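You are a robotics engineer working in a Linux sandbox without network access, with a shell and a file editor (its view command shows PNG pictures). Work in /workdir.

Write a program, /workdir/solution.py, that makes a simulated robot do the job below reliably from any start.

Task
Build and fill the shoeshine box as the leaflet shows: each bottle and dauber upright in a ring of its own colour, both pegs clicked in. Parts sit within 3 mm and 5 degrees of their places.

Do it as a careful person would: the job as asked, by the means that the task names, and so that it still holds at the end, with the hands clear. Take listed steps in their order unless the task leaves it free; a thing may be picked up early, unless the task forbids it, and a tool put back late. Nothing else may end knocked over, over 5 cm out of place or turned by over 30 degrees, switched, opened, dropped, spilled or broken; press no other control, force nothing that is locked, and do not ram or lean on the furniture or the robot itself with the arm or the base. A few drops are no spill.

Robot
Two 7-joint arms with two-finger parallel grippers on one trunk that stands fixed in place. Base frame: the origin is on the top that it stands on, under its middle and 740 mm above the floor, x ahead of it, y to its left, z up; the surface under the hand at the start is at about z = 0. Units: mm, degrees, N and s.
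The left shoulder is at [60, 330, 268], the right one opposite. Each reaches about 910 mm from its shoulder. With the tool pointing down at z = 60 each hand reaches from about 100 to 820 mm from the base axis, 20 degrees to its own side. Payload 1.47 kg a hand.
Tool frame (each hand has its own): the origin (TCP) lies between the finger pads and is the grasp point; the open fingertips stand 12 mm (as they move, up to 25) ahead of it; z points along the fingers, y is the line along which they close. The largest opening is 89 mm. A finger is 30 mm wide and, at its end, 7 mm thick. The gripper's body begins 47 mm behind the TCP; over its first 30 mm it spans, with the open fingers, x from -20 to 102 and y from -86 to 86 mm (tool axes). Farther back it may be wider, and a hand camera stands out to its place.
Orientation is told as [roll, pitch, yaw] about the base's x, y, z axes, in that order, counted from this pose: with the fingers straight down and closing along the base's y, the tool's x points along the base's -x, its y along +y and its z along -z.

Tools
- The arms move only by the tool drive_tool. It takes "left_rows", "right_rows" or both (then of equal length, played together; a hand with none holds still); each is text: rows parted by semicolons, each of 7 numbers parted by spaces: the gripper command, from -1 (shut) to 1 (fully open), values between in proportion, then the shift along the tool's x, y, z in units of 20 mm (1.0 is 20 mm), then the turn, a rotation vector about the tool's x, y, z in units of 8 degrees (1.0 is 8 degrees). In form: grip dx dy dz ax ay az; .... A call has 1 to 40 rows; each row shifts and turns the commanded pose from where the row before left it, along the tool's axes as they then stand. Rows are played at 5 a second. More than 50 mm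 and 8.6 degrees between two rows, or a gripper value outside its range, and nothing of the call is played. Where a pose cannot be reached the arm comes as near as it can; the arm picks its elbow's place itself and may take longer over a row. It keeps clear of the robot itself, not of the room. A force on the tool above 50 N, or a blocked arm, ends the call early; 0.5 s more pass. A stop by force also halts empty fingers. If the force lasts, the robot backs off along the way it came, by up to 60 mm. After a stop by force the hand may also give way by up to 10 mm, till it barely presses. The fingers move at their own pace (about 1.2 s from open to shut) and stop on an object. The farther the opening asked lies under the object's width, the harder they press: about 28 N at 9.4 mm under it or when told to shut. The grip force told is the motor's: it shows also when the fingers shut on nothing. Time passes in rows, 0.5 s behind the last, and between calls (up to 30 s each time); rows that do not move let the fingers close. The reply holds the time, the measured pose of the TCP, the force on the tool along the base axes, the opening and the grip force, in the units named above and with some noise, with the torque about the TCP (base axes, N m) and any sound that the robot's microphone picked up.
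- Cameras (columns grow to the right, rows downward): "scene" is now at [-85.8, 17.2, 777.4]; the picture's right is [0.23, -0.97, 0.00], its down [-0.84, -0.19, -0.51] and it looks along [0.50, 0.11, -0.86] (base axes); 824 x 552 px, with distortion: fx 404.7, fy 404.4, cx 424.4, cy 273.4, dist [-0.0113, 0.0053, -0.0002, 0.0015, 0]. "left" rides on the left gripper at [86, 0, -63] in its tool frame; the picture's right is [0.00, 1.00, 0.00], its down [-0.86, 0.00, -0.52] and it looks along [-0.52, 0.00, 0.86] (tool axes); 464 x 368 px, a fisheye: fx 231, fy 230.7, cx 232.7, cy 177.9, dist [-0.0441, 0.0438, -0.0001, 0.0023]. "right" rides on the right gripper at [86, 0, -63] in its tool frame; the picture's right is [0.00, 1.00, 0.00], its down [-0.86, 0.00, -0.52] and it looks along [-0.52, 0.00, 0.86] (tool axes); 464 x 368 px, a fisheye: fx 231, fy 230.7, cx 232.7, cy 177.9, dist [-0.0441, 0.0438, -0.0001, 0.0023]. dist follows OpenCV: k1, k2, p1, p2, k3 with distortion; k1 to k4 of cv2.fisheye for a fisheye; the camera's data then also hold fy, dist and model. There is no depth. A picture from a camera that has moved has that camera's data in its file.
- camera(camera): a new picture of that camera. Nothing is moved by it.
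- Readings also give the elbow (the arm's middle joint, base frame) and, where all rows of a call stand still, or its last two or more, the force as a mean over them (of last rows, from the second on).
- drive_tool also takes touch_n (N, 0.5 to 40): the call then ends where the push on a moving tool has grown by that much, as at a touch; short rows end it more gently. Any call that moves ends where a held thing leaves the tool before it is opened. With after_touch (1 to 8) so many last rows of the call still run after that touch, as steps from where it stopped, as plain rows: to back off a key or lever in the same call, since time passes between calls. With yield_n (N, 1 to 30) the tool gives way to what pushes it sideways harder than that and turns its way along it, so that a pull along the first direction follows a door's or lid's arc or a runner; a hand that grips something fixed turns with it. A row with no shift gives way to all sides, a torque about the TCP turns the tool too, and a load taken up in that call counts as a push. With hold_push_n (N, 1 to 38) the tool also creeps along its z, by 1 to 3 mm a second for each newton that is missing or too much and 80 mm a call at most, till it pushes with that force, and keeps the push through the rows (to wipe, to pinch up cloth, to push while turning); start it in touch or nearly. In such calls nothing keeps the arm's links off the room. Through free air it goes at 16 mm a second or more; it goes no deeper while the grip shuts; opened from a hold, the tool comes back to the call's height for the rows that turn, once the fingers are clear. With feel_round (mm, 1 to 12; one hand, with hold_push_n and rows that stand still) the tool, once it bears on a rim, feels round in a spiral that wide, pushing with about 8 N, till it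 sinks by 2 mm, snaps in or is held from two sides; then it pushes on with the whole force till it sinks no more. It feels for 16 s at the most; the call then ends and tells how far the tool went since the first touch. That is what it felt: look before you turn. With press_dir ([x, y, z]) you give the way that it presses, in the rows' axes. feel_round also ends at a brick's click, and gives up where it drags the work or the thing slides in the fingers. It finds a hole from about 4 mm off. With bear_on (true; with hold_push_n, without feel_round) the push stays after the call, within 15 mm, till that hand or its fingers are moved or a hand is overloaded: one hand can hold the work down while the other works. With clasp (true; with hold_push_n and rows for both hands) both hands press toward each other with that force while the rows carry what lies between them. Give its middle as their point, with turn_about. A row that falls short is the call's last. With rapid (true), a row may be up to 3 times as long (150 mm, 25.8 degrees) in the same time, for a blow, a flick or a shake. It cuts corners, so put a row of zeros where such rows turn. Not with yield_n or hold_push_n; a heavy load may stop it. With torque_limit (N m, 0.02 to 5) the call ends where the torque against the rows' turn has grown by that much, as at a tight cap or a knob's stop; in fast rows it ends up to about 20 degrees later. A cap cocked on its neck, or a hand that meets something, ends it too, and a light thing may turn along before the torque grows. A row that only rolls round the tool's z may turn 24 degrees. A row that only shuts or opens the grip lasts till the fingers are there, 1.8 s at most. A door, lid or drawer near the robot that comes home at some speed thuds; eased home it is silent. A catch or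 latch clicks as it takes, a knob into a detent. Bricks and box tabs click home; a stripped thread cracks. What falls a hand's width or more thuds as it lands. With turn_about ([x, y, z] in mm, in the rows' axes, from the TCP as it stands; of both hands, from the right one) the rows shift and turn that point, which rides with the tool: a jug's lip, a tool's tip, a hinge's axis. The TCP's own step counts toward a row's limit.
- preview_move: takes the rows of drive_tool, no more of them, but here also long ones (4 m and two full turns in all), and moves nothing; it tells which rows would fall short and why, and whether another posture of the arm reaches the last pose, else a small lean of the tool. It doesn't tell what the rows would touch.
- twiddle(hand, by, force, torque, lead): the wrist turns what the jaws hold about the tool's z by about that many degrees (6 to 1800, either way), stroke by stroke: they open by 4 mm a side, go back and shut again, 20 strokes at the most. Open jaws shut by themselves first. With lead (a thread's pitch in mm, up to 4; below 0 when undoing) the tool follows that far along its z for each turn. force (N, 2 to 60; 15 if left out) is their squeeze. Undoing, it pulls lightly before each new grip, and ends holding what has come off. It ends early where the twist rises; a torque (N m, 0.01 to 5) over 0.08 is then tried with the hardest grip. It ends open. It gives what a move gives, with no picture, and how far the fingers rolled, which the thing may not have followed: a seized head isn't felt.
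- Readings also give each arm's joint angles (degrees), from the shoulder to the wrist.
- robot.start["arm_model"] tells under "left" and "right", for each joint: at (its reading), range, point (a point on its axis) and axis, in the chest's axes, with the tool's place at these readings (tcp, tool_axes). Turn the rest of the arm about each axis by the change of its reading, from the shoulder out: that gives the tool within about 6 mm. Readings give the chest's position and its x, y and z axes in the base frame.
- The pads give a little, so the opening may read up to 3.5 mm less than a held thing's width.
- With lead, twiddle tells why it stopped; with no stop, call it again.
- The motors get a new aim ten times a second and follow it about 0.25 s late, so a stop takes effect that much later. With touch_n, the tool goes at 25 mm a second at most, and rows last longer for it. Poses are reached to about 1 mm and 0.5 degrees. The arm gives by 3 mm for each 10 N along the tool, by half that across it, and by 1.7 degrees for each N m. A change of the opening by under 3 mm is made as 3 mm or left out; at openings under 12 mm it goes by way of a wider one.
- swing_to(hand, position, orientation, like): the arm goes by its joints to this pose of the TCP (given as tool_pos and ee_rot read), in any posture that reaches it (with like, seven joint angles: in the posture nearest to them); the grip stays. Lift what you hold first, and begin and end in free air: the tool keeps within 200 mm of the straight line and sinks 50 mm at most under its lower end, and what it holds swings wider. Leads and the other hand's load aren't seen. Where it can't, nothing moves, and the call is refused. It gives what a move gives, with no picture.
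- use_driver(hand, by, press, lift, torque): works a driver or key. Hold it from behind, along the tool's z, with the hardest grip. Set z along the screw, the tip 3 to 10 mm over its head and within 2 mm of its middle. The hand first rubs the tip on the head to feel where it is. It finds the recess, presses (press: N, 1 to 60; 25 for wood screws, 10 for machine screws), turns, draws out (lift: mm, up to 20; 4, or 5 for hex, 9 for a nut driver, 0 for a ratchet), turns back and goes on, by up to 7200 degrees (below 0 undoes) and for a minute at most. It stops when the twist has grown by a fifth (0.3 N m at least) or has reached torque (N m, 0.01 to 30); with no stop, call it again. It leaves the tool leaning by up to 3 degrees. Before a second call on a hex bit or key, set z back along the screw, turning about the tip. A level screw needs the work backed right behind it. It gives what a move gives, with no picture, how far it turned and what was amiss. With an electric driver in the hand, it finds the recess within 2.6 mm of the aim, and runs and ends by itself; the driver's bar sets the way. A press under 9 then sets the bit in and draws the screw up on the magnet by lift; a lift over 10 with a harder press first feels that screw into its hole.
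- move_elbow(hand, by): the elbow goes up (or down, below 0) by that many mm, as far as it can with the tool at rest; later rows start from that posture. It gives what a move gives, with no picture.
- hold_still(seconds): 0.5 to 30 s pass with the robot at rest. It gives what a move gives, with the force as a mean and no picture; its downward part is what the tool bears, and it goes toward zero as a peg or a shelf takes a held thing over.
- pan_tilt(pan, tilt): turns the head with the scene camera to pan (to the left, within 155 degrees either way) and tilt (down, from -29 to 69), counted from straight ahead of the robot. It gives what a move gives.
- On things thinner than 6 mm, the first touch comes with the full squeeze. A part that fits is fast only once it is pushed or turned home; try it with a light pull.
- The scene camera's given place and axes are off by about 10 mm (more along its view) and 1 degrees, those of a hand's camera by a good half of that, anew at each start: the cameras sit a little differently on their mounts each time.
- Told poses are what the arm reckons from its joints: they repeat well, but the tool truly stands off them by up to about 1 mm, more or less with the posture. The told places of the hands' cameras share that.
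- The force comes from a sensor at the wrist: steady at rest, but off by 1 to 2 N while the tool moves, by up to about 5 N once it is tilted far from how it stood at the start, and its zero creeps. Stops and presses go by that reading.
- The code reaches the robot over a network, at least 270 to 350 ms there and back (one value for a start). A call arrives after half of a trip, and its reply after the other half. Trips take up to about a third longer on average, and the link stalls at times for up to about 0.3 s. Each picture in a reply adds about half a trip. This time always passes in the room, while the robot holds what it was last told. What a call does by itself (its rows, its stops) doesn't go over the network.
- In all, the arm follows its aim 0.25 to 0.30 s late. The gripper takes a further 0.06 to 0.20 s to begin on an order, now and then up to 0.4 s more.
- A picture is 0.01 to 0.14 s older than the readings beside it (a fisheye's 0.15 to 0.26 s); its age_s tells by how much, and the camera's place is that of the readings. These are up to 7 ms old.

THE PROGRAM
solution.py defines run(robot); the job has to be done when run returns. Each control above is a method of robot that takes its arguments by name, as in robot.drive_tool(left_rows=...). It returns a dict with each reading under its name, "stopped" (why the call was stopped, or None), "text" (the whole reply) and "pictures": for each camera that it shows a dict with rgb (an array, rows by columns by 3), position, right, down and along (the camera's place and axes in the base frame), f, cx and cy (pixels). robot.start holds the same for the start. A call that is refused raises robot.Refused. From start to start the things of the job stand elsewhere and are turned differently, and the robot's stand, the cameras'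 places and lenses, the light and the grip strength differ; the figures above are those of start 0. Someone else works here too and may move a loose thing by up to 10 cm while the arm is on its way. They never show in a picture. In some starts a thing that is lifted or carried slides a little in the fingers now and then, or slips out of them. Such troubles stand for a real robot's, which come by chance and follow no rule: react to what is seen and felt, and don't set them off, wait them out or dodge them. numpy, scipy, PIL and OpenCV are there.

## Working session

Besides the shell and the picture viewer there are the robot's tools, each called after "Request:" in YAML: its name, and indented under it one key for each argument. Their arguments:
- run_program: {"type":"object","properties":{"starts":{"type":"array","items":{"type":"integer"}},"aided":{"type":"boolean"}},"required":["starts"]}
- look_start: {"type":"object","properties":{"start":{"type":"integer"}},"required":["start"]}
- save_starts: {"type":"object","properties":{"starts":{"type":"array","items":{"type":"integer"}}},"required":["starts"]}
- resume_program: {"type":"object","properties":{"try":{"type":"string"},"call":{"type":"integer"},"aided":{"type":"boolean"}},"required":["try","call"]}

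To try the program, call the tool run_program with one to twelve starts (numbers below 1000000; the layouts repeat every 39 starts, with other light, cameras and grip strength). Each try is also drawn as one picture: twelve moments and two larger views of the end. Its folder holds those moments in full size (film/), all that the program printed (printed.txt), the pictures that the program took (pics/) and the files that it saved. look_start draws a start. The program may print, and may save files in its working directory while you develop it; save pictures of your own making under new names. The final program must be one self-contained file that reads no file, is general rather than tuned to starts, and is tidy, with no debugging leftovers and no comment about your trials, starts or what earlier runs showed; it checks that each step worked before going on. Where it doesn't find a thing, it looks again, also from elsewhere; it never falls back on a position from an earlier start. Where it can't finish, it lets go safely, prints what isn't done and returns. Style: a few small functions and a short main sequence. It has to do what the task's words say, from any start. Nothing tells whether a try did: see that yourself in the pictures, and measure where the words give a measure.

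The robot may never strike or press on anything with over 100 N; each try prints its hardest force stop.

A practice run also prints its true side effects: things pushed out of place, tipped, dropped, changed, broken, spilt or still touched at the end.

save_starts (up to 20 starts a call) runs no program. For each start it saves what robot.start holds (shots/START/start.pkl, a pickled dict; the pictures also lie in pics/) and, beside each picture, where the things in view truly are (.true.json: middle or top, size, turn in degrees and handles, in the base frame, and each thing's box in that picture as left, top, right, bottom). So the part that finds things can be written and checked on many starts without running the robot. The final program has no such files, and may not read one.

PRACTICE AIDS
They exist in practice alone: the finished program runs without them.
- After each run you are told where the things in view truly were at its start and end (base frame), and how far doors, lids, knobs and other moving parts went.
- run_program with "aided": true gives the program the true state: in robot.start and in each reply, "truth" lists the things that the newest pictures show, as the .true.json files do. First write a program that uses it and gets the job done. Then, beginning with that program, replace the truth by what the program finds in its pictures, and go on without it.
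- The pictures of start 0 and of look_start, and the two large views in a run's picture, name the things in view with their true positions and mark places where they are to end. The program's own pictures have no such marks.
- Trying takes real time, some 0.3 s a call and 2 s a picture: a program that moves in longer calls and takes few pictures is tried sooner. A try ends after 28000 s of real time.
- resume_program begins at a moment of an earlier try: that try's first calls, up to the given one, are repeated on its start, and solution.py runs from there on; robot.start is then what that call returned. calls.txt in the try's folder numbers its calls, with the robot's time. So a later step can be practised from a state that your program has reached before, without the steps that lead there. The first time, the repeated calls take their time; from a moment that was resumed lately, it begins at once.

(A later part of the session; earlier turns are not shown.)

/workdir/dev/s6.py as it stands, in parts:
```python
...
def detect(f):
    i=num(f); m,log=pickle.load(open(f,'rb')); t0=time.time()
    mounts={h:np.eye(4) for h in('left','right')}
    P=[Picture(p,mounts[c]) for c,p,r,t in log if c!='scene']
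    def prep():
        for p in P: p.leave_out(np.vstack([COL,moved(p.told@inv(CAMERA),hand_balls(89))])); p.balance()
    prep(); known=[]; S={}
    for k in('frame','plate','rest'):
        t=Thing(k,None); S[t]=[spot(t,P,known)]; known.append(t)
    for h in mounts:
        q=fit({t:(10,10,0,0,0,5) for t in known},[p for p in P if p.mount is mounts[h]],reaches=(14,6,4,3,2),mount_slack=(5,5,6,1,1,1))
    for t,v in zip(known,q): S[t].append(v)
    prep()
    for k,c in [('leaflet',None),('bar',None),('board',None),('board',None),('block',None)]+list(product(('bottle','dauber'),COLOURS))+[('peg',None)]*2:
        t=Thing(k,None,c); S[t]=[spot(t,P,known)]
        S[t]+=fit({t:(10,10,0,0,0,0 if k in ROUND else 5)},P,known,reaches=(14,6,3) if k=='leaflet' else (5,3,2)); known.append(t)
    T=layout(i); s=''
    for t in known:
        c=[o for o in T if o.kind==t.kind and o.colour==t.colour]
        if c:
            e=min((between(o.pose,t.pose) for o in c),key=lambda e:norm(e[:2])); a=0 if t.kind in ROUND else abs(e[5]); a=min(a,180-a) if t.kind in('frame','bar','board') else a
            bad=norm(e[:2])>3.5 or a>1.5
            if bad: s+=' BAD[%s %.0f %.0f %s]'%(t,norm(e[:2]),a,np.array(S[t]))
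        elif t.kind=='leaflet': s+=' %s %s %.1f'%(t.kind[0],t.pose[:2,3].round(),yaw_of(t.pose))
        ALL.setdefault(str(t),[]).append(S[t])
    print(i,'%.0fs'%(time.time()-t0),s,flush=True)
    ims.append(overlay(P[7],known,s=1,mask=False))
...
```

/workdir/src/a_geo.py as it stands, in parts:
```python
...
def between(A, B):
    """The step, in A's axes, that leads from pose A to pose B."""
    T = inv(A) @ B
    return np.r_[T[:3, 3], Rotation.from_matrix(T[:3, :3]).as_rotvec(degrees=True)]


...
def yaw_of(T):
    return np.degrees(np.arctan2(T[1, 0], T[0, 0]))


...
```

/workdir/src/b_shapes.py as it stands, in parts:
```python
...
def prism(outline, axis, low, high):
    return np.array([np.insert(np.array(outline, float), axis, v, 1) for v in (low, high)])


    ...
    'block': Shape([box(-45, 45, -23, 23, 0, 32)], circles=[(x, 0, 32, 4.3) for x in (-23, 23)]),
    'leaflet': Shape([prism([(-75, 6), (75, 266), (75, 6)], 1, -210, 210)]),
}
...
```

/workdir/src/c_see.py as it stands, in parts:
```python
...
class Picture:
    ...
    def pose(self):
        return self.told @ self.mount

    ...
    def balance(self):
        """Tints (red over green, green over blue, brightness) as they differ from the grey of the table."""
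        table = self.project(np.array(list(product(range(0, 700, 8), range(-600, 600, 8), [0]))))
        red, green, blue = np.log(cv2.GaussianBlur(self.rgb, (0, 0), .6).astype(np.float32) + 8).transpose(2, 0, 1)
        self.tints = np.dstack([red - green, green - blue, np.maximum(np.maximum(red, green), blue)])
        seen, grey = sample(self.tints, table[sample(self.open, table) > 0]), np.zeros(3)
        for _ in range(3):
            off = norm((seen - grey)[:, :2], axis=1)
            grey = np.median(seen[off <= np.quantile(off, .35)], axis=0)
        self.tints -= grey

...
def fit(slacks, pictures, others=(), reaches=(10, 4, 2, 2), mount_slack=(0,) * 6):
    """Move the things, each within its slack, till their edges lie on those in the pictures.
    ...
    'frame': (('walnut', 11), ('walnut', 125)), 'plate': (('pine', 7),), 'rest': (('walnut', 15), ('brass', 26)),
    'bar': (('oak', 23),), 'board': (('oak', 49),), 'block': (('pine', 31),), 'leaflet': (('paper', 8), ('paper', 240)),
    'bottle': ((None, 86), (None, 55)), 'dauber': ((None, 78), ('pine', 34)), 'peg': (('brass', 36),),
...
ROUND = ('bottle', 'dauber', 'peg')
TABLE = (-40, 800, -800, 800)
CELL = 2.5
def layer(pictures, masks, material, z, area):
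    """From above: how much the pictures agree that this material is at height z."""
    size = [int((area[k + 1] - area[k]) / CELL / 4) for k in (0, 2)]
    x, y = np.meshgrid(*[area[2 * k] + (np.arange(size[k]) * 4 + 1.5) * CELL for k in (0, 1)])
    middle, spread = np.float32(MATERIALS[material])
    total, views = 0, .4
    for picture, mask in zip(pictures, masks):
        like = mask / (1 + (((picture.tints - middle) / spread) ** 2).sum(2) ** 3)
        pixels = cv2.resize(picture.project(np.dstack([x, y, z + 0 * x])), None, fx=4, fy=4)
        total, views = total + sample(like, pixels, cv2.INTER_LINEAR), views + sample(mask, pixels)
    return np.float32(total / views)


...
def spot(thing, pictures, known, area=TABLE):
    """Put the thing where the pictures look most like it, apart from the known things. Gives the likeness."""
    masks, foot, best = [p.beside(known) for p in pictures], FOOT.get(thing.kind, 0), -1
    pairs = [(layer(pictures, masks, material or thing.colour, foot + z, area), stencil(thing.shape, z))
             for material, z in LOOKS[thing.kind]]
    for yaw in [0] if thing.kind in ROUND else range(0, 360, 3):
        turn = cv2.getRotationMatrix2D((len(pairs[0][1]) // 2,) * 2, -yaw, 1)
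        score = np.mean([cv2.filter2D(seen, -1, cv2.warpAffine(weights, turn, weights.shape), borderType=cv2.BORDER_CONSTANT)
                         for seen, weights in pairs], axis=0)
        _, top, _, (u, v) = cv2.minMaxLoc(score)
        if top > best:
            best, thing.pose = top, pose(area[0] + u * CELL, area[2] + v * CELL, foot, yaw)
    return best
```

View /workdir/v/b.png

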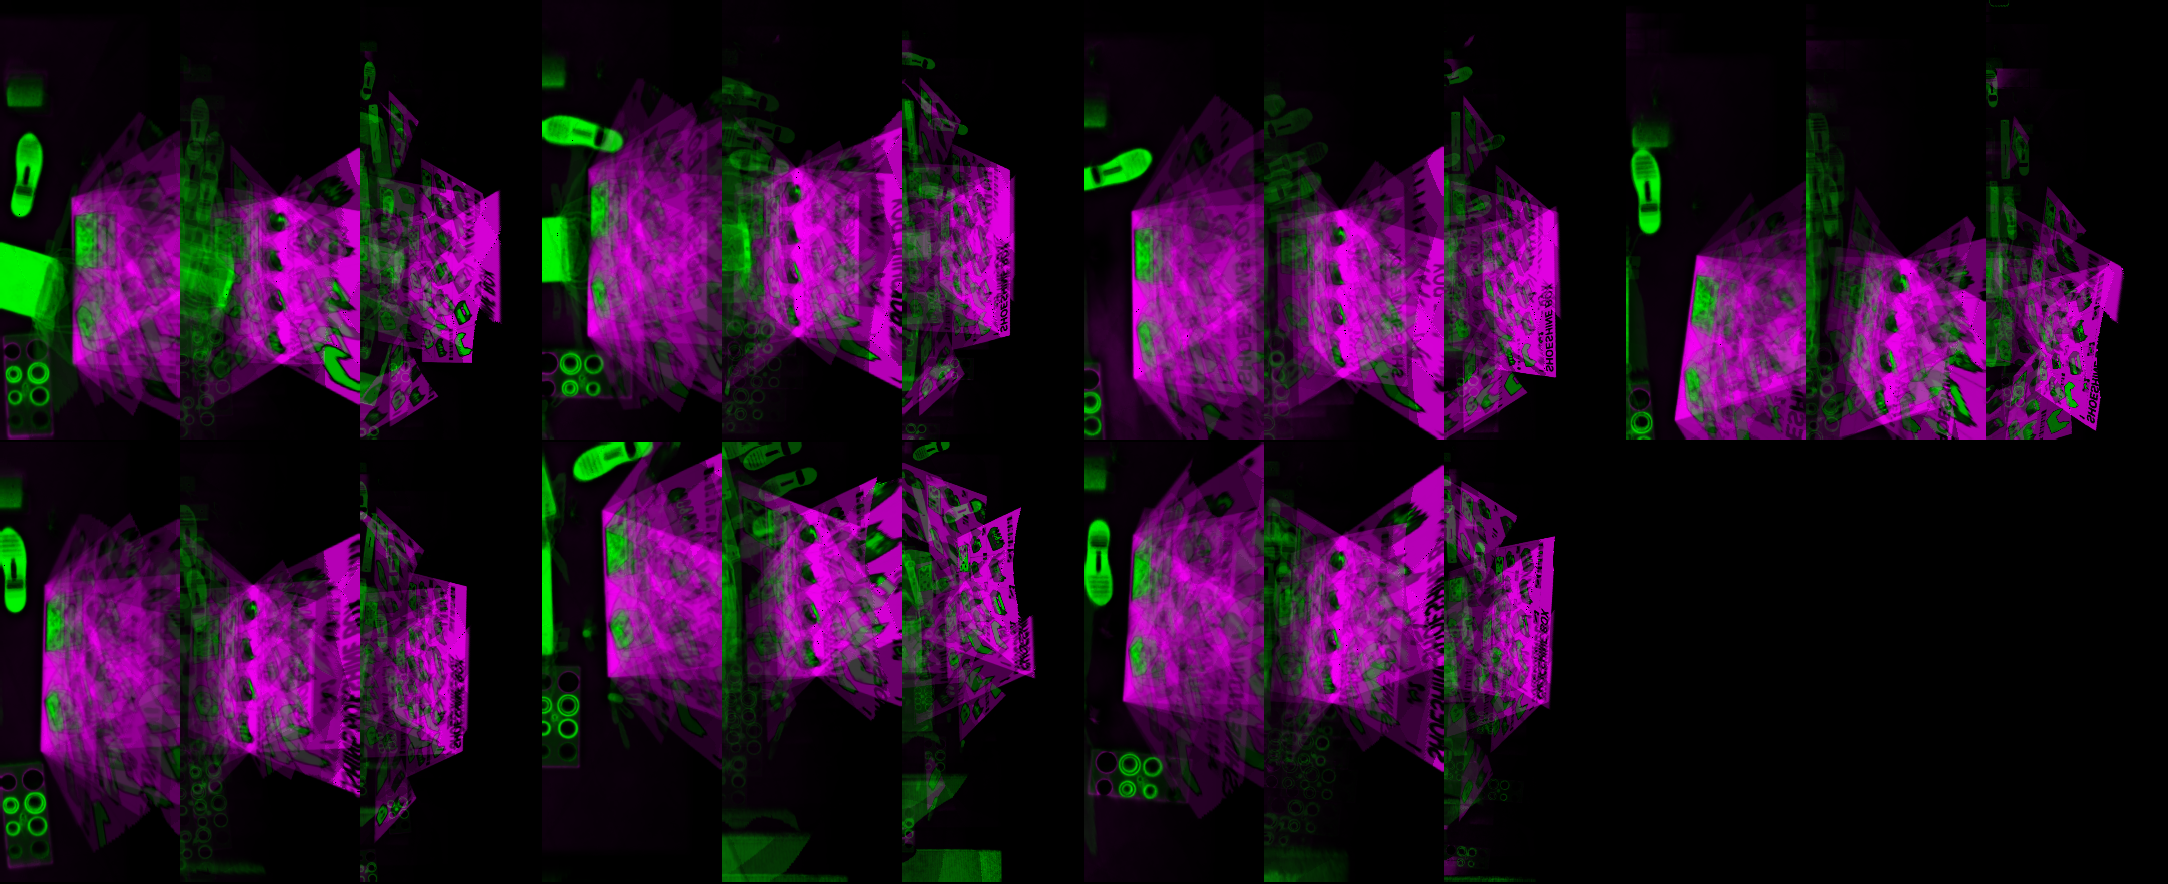

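```bash
cd /workdir && python3 - <<'E'
s=open('src/b_shapes.py').read()
s=s.replace("prism([(-75, 6), (75, 266), (75, 6)], 1, -210, 210)","prism([(-75, 6), (75, 266), (77, 265), (-63, 5)], 1, -210, 210)")
open('src/b_shapes.py','w').write(s)
s=open('src/c_see.py').read()
s=s.replace("'leaflet': (('paper', 8), ('paper', 240))","'leaflet': (('paper', 8),)")
s=s.replace("for yaw in [0] if thing.kind in ROUND else range(0, 360, 3):","for yaw in YAWS.get(thing.kind, [0]):")
s=s.replace("TABLE = (","""YAWS = {'plate': range(0, 360, 4), 'rest': range(0, 360, 4), 'frame': range(0, 180, 3), 'bar': range(0, 180, 3),
        'board': range(0, 180, 2), 'block': range(0, 180, 10), 'leaflet': range(-30, 31, 2)}
TABLE = (""")
s=s.replace("""        like = mask / (1 + (((picture.tints - middle) / spread) ** 2).sum(2) ** 3)
""","""        off = ((picture.tints - middle) ** 2) @ spread ** -2
        like = mask / (1 + off * off * off)
""").replace("self.tints -= grey","self.tints -= np.float32(grey)")
open('src/c_see.py','w').write(s)
s=open('dev/s6.py').read()
s=s.replace("S[t]=[spot(t,P,known)]\n","S[t]=[spot(t,P,known,(400,900,-800,800) if k=='leaflet' else TABLE)]\n")
s=s.replace("fit({t:(10,10,0,0,0,0 if k in ROUND else 5)}","fit({t:(10,10,10,2,2,5) if k=='leaflet' else (10,10,0,0,0,0 if k in ROUND else 5)}").replace("t.pose[:2,3].round()","between(pose(yaw=yaw_of(t.pose)),t.pose).round(1)")
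open('dev/s6.py','w').write(s)
E
python3 dev/s6.py 0 14
```

```text
0 12s  l [652.4 104.1   0.1   0.   -0.    0. ] -0.5
27 12s  BAD[plate 4 0 [0.48 1.  ]] l [645.2   6.7   0.8   0.2  -0.6   0. ] 0.6
11 12s  l [588.6  27.4   0.2   0.1  -0.6   0. ] 0.2
12 13s  l [575.1   8.2  -1.1  -0.   -0.   -0. ] -2.1 BAD[peg 5 0 [0.55 0.64]]
14 12s  l [593.4 142.7  -0.7   0.1   0.   -0. ] -0.9
16 12s  l [619.5  35.6  -0.9   0.   -0.1   0. ] -2.9
18 12s  l [649.9 170.   -0.3  -0.   -0.1  -0. ] 7.5
2 12s  l [ 597.5 -211.8    0.1    0.1   -0.3    0. ] 6.0
21 12s  l [578.9 -46.8  -0.7  -0.2  -0.2  -0. ] 1.3
22 11s  l [ 654.  -226.8   -0.6    0.    -0.     0. ] -1.4
32 11s  l [ 639.3 -201.3   -1.1   -0.1   -0.2   -0. ] -2.1 BAD[peg 6 0 [0.75 0.32]]
34 12s  BAD[plate 4 0 [0.45 0.91]] BAD[rest 4 0 [0.39 0.96]] l [ 635.8 -137.9   -1.4   -0.    -0.3   -0. ] -0.0
36 13s  l [ 573.3 -191.4   -0.9    0.1   -0.1    0. ] 3.4
7 12s  l [604.9  19.2   0.3  -0.1  -0.2  -0. ] 0.5
frame          [0.34 0.69] [0.38 0.77]
plate          [0.32 0.91] [0.47 0.99]
rest           [0.33 0.9 ] [0.41 0.95]
leaflet        [0.21 0.78] [0.31 0.97]
bar            [0.56 0.73] [0.78 0.96]
board          [0.36 0.64] [0.45 0.72]
block          [0.63 0.87] [0.67 0.94]
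black bottle   [0.31 0.82] [0.39 0.9 ]
brown bottle   [0.43 0.78] [0.51 0.9 ]
red bottle     [0.38 0.79] [0.53 0.94]
blue bottle    [0.49 0.79] [0.57 0.92]
black dauber   [0.46 0.77] [0.54 0.9 ]
brown dauber   [0.52 0.81] [0.59 0.97]
red dauber     [0.52 0.81] [0.59 0.96]
blue dauber    [0.44 0.81] [0.57 0.93]
peg            [0.41 0.16] [0.55 0.6 ]
```

View /workdir/v/b.png

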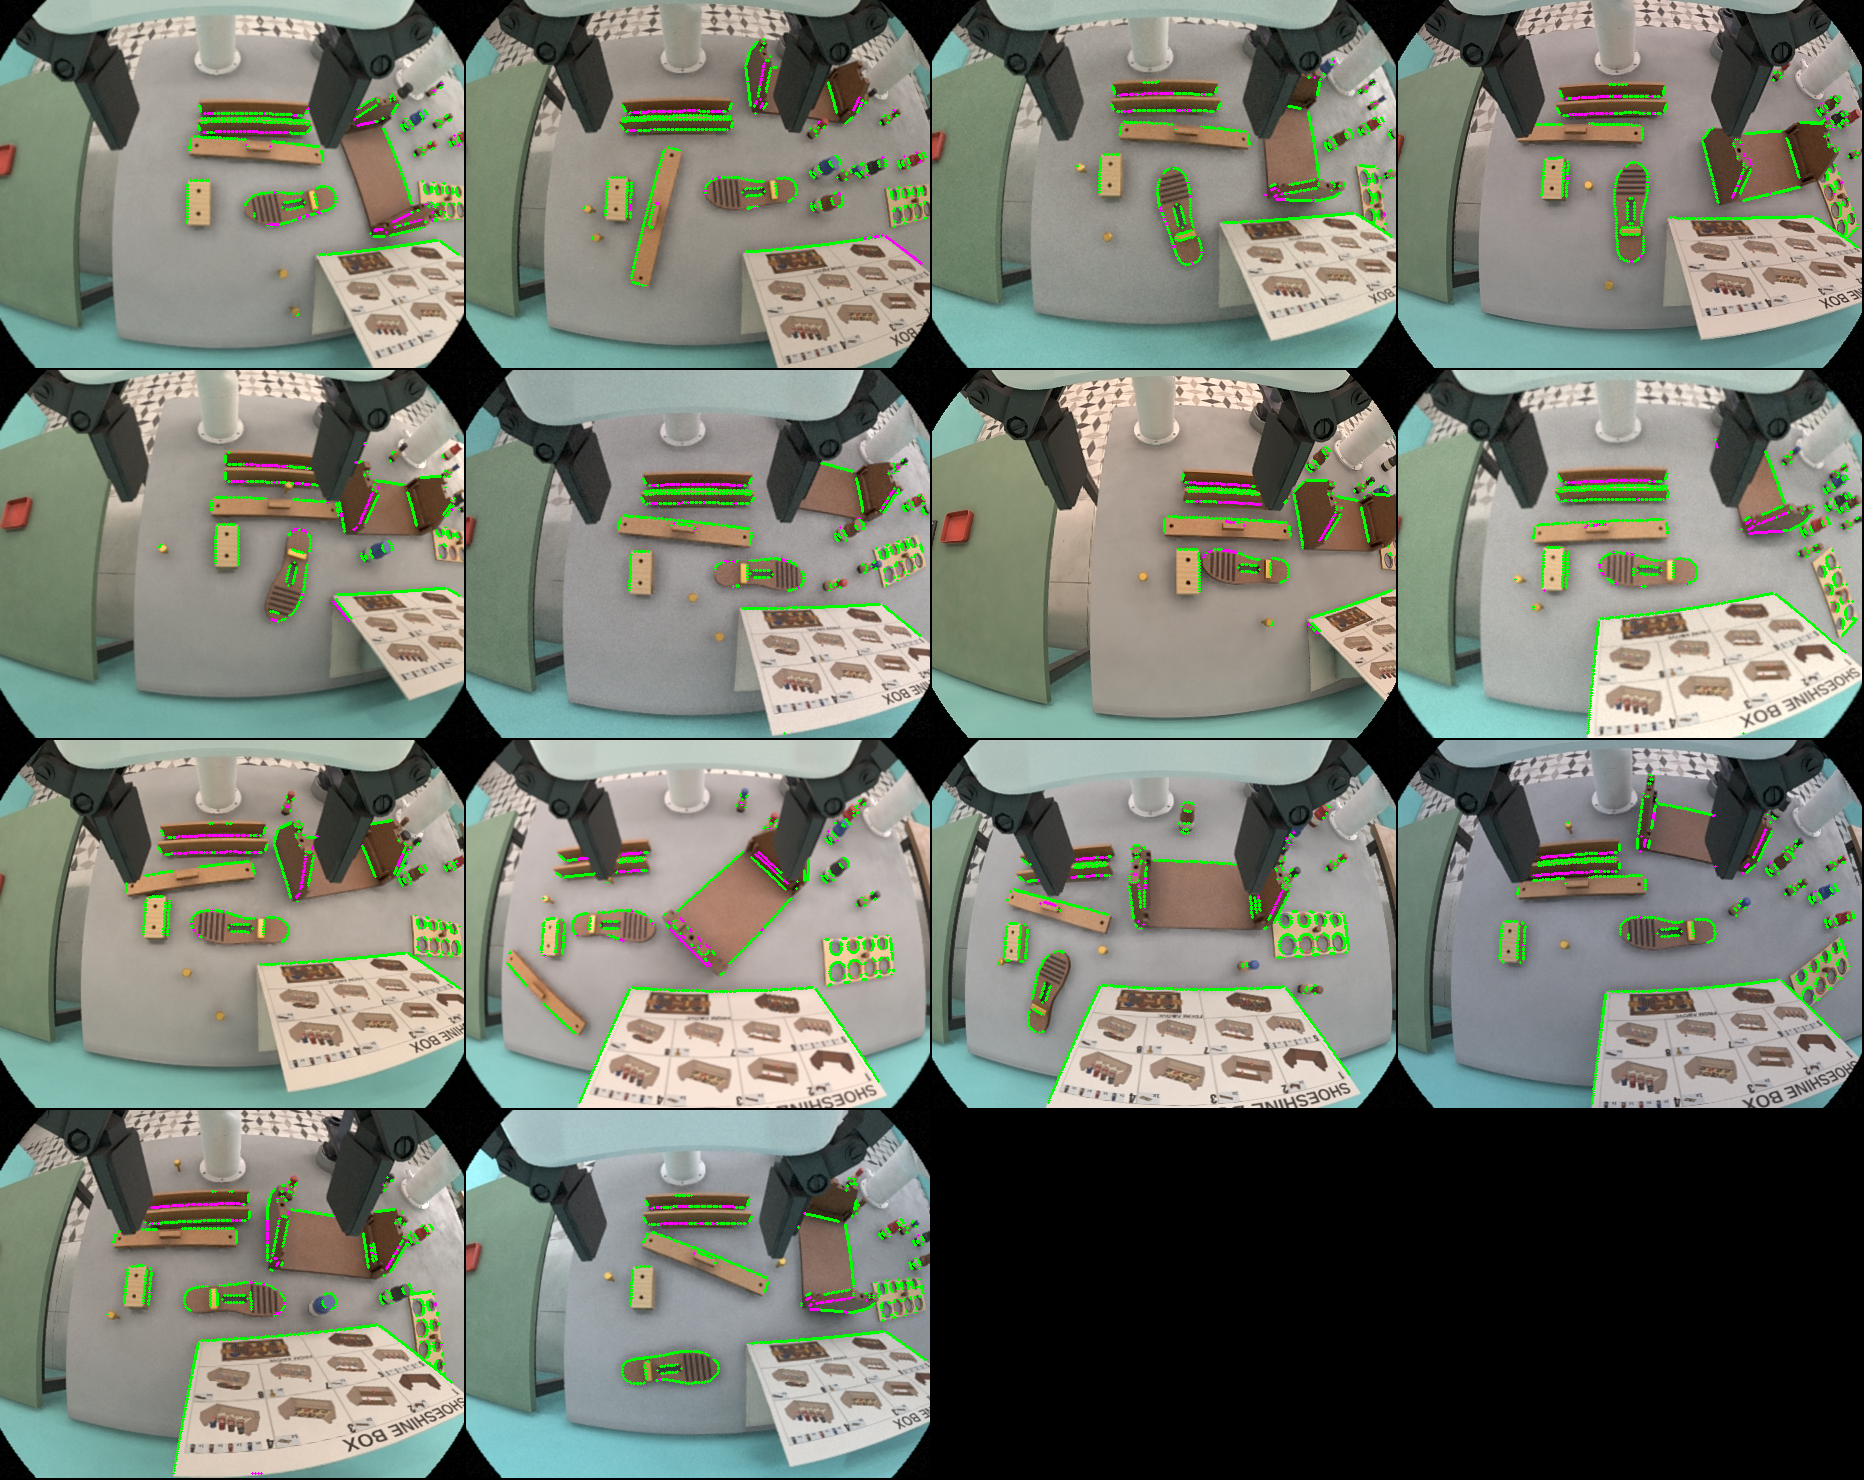

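```bash
cd /workdir; ls; ls src dev; cat src/a_geo.py src/b_shapes.py
```

```text
dev
pics
runs
shots
solution.py
src
start0
truth.py
v
dev:
base.py
cams8.pkl
d8.py
ef.py
lay.py
lib.py
m1.py
m2.py
m3.py
m4.py
m5.py
models.py
mounts.pkl
mv.py
s1.py
s2.py
s3.py
s4.py
s5.py
s6.py
s7.py
survey0.py
t.py

src:
a_geo.py
b_shapes.py
c_see.py
"""Build and fill the shoeshine box with two arms. Lengths are in mm, angles in degrees."""
from itertools import product

import cv2
import numpy as np
from numpy.linalg import inv, norm
from scipy import ndimage
from scipy.spatial import ConvexHull
from scipy.spatial.transform import Rotation


# ---------------------------------------------------------------- geometry

def pose(x=0, y=0, z=0, yaw=0, pitch=0, roll=0):
    T = np.eye(4)
    T[:3, :3] = Rotation.from_euler('xyz', [roll, pitch, yaw], degrees=True).as_matrix()
    T[:3, 3] = x, y, z
    return T


def screw(step):
    """The pose that shifts by step[:3] and turns by the rotation vector step[3:]."""
    T = pose(*step[:3])
    T[:3, :3] = Rotation.from_rotvec(step[3:], degrees=True).as_matrix()
    return T


def between(A, B):
    """The step, in A's axes, that leads from pose A to pose B."""
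    T = inv(A) @ B
    return np.r_[T[:3, 3], Rotation.from_matrix(T[:3, :3]).as_rotvec(degrees=True)]


def placed(T, points):
    return np.asarray(points) @ T[:3, :3].T + T[:3, 3]


def yaw_of(T):
    return np.degrees(np.arctan2(T[1, 0], T[0, 0]))


def wrapped(angle):
    return (angle + 180) % 360 - 180


def downward(x, y, z, yaw=0, lean=0):
    """A tool pose with the fingers down, the camera towards yaw and the hand leaning that way."""
    return pose(x, y, z, yaw, lean, 180)


# ---------------------------------------------------------------- shapes

def prism(outline, axis, low, high):
    return np.array([np.insert(np.array(outline, float), axis, v, 1) for v in (low, high)])


def box(x0, x1, y0, y1, z0, z1):
    return prism([(x0, y0), (x1, y0), (x1, y1), (x0, y1)], 2, z0, z1)


def mirrored(prisms, axis):
    return prisms + [p * np.where(np.arange(3) == axis, -1, 1) for p in prisms]


def circle(x, y, z, radius, count):
    a = np.arange(count) * 2 * np.pi / count
    return np.c_[x + radius * np.cos(a), y + radius * np.sin(a), z + 0 * a]


def along(a, b, step=3):
    """Points on the line from a to b, each with the line's direction."""
    a, b = np.array([a, b], float)
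    count = max(1, int(norm(b - a) / step))
    return np.c_[a + np.outer((np.arange(count) + .5) / count, b - a), np.tile((b - a) / norm(b - a), (count, 1))]


class Shape:
    """Convex prisms, a turned profile of (radius, height) about an upright axis, and drawn marks."""

    def __init__(self, prisms=(), profile=(), axis=(0, 0), circles=(), lines=()):
        self.axis, self.circles = np.r_[axis, 0], circles
        self.bands = [(a, b) for a, b in zip(profile, profile[1:]) if b[1] > a[1]]
        self.solids = list(prisms) + [np.array([circle(*axis, z, r, 16) for r, z in band]) for band in self.bands]
        self.planes = np.array([np.resize(np.unique(ConvexHull(np.vstack(s)).equations.round(5), axis=0),
                                          (18 if profile else 8, 4)) for s in self.solids])
        edges = [along(*ends) for p in prisms for i in range(p.shape[1])
                 for ends in (p[0, [i - 1, i]], p[1, [i - 1, i]], p[:, i])]
        marks = [along(*ends) for ends in lines]
        for x, y, z, r in list(circles) + [(*axis, z, r) for r, z in profile]:
            rim = circle(x, y, z, r, max(16, int(2 * r)))
            marks.append(np.c_[rim, np.cross([0, 0, 1], rim - [x, y, z]) / r])
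        self.lines = np.vstack([e[self.creased(e)] for e in edges] + marks)

    def creased(self, edge):
        """Which points of an edge lie neither inside the shape nor on a flat face of it."""
        side = np.cross(edge[0, 3:], [.31, .53, .79])
        probes = circle(0, 0, 0, .2 / norm(side), 36) @ [side, np.cross(edge[0, 3:], side), side]
        depth = np.tensordot(edge[:, None, :3] + probes, self.planes[..., :3], (2, 2)) + self.planes[..., 3]
        count = (depth < 0).all(3).any(2).sum(1)
        return (abs(count - 18) > 2) & (count < 35)

    def hides(self, points, eye):
        a = np.tensordot(points, self.planes[..., :3], (1, 2)) + self.planes[..., 3] + .25
        b = self.planes[..., :3] @ eye + self.planes[..., 3] + .25
        t = a / (a - b + 1e-9)
        enter, leave = np.where(a > 0, np.where(b > 0, 2, t), 0), np.where(b > 0, t, 1)
        return (enter.max(2) < leave.min(2)).any(1)

    def edges(self, eye):
        """Points and directions of the edges and outlines that are seen from the eye."""
        found = [self.lines]
        x, y, z = eye - self.axis
        for (r0, z0), (r1, z1) in self.bands:
            spread = np.arccos(np.clip((r0 + (r1 - r0) * (z - z0) / (z1 - z0)) / np.hypot(x, y), -1, 1))
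            for a in np.arctan2(y, x) + np.array([spread, -spread]):
                found.append(along(*[self.axis + [r * np.cos(a), r * np.sin(a), h] for r, h in ((r0, z0), (r1, z1))], 2))
        found = np.vstack(found)
        return found[~self.hides(found[:, :3], eye)]


def frame_shape():
    wall = prism([(-80, 0), (80, 0), (80, 65), (43, 136), (-43, 136), (-80, 65)], 0, 126, 142)
    horn = prism([(20.6, 136), (43, 136), (35.7, 150), (20.6, 150)], 0, 126, 142)
    ribs = [box(116, 126, 72.8, 78.8, 12, 62), box(116, 126, 57.2, 63.2, 12, 62)]
    end = [wall, box(116, 126, -57.2, 57.2, 12, 37.5)] + mirrored([horn] + ribs, 1)
    return Shape(mirrored(end, 0) + [box(-126, 126, -80, 80, 0, 12)], circles=[(x, 0, 136, 4.3) for x in (-134, 134)])


def rest_shape():
    outline = [(-103, -9.2, 7.8), (-98, -17, 19), (-90, -23.1, 23.5), (-80, -26.2, 26.5), (-65, -26.5, 27.6),
               (-45, -24.4, 28.2), (-25, -21.4, 29.2), (-10, -21.9, 30.2), (5, -25.6, 32), (20, -30.1, 34),
               (35, -33.9, 34.4), (50, -35.2, 32.8), (65, -36.3, 29.8), (78, -35.4, 24.9), (90, -30.4, 16.6),
               (99, -22.3, 5.6), (103, -15.1, .4)]
    sole = [prism([(a[0], a[1]), (b[0], b[1]), (b[0], b[2]), (a[0], a[2])], 2, 0, 15.7)
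            for a, b in zip(outline, outline[1:])]
    slot = box(-25.5, 25.5, -7.6, 7.6, 0, 15.7)[1]
    ribs = [[(36.15 + 11.87 * k + side, y, 17.7) for y in (-24, 14)] for k in range(5) for side in (-3.1, 3.1)]
    return Shape(sole + [box(-48.6, -35.5, -20.2, 20.2, 15.7, 27)], lines=ribs + [slot[[i - 1, i]] for i in range(4)])


RING_X = (-87, -29, 29, 87)
RING_Y = {'bottle': 27, 'dauber': -35}
SHAPES = {
    'frame': frame_shape(),
    'board': Shape([box(-125.5, 125.5, -4, 4, 0, 50)]),
    'plate': Shape([box(-125, 125, -55.25, 55.25, 0, 8)], [(6, 8), (6, 15), (7.8, 15), (7.8, 32)], (0, -7),
                   [(x, RING_Y[kind], 8, r) for x in RING_X for kind, r in (('bottle', 24.85), ('dauber', 18.7))]),
    'bottle': Shape(profile=[(17.8, 1), (17.8, 16.8), (17.8, 41.6), (17.8, 56), (14.85, 63.3), (14.85, 87)]),
    'dauber': Shape(profile=[(9.6, 0), (9.6, 15.7), (11.8, 15.7), (11.8, 42), (7.2, 55), (8.6, 58), (8.6, 84), (6.1, 86)]),
    'bar': Shape([box(-148, 148, -20, 20, 9.5, 23.5), box(-24.7, 24.7, -6.8, 6.8, 23.5, 38)]
                 + mirrored([box(109, 125, -19, 19, 0, 9.5)], 0), circles=[(x, 0, 23.5, 4.3) for x in (-134, 134)]),
    'peg': Shape(profile=[(3.85, 0), (3.85, 28.5), (8.9, 28.5), (8.9, 38.8), (7, 41)]),
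    'rest': rest_shape(),
    'block': Shape([box(-45, 45, -23, 23, 0, 32)], circles=[(x, 0, 32, 4.3) for x in (-23, 23)]),
    'leaflet': Shape([prism([(-75, 6), (75, 266), (77, 265), (-63, 5)], 1, -210, 210)]),
}


def balls(x0, x1, y0, y1, z0, z1, radius):
    """Balls (x, y, z, radius) that fill a box."""
    rows = [np.linspace(a + radius, b - radius, int(np.ceil((b - a - 2 * radius) / radius / 1.5)) + 1)
            for a, b in ((x0, x1), (y0, y1), (z0, z1))]
    return np.array(list(product(*rows, [radius])))


def moved(T, spheres):
    return np.c_[placed(T, spheres[:, :3]), spheres[:, 3]]


def tip_ahead(opening):
    return np.interp(opening, [20, 40, 64, 89], [25, 24.5, 21, 12])


def hand_balls(opening):
    w, tip = opening / 2, tip_ahead(opening)
    finger = np.vstack([balls(-15, 15, w, w + 8, tip - 42, tip, 4), balls(-15, 15, w, w + 22, tip - 58, tip - 38, 8),
                        balls(-10, 10, w + 4, w + 41, -85, tip - 50, 10)])
    return np.vstack([finger, finger * [1, -1, 1, 1], balls(-22, 33, -50, 50, -85, -47, 12),
                      balls(-39, 39, -52, 52, -260, -70, 39), balls(-59, -31, -22, 22, -126, -78, 12),
                      balls(72, 104, -22, 22, -104, -61, 12), balls(40, 80, -15, 15, -130, -95, 15)])


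def rod(a, b, radius):
    return np.array([[*p, radius] for p in np.linspace(a, b, int(norm(np.subtract(b, a)) / radius * 1.5) + 2)])


MAST = np.vstack([rod((0, 0, 0), (0, 0, 10), 50), balls(-110, 60, -28, 28, 40, 104, 14), rod((-10, 0, 90), (-70, 0, 750), 22)])
```

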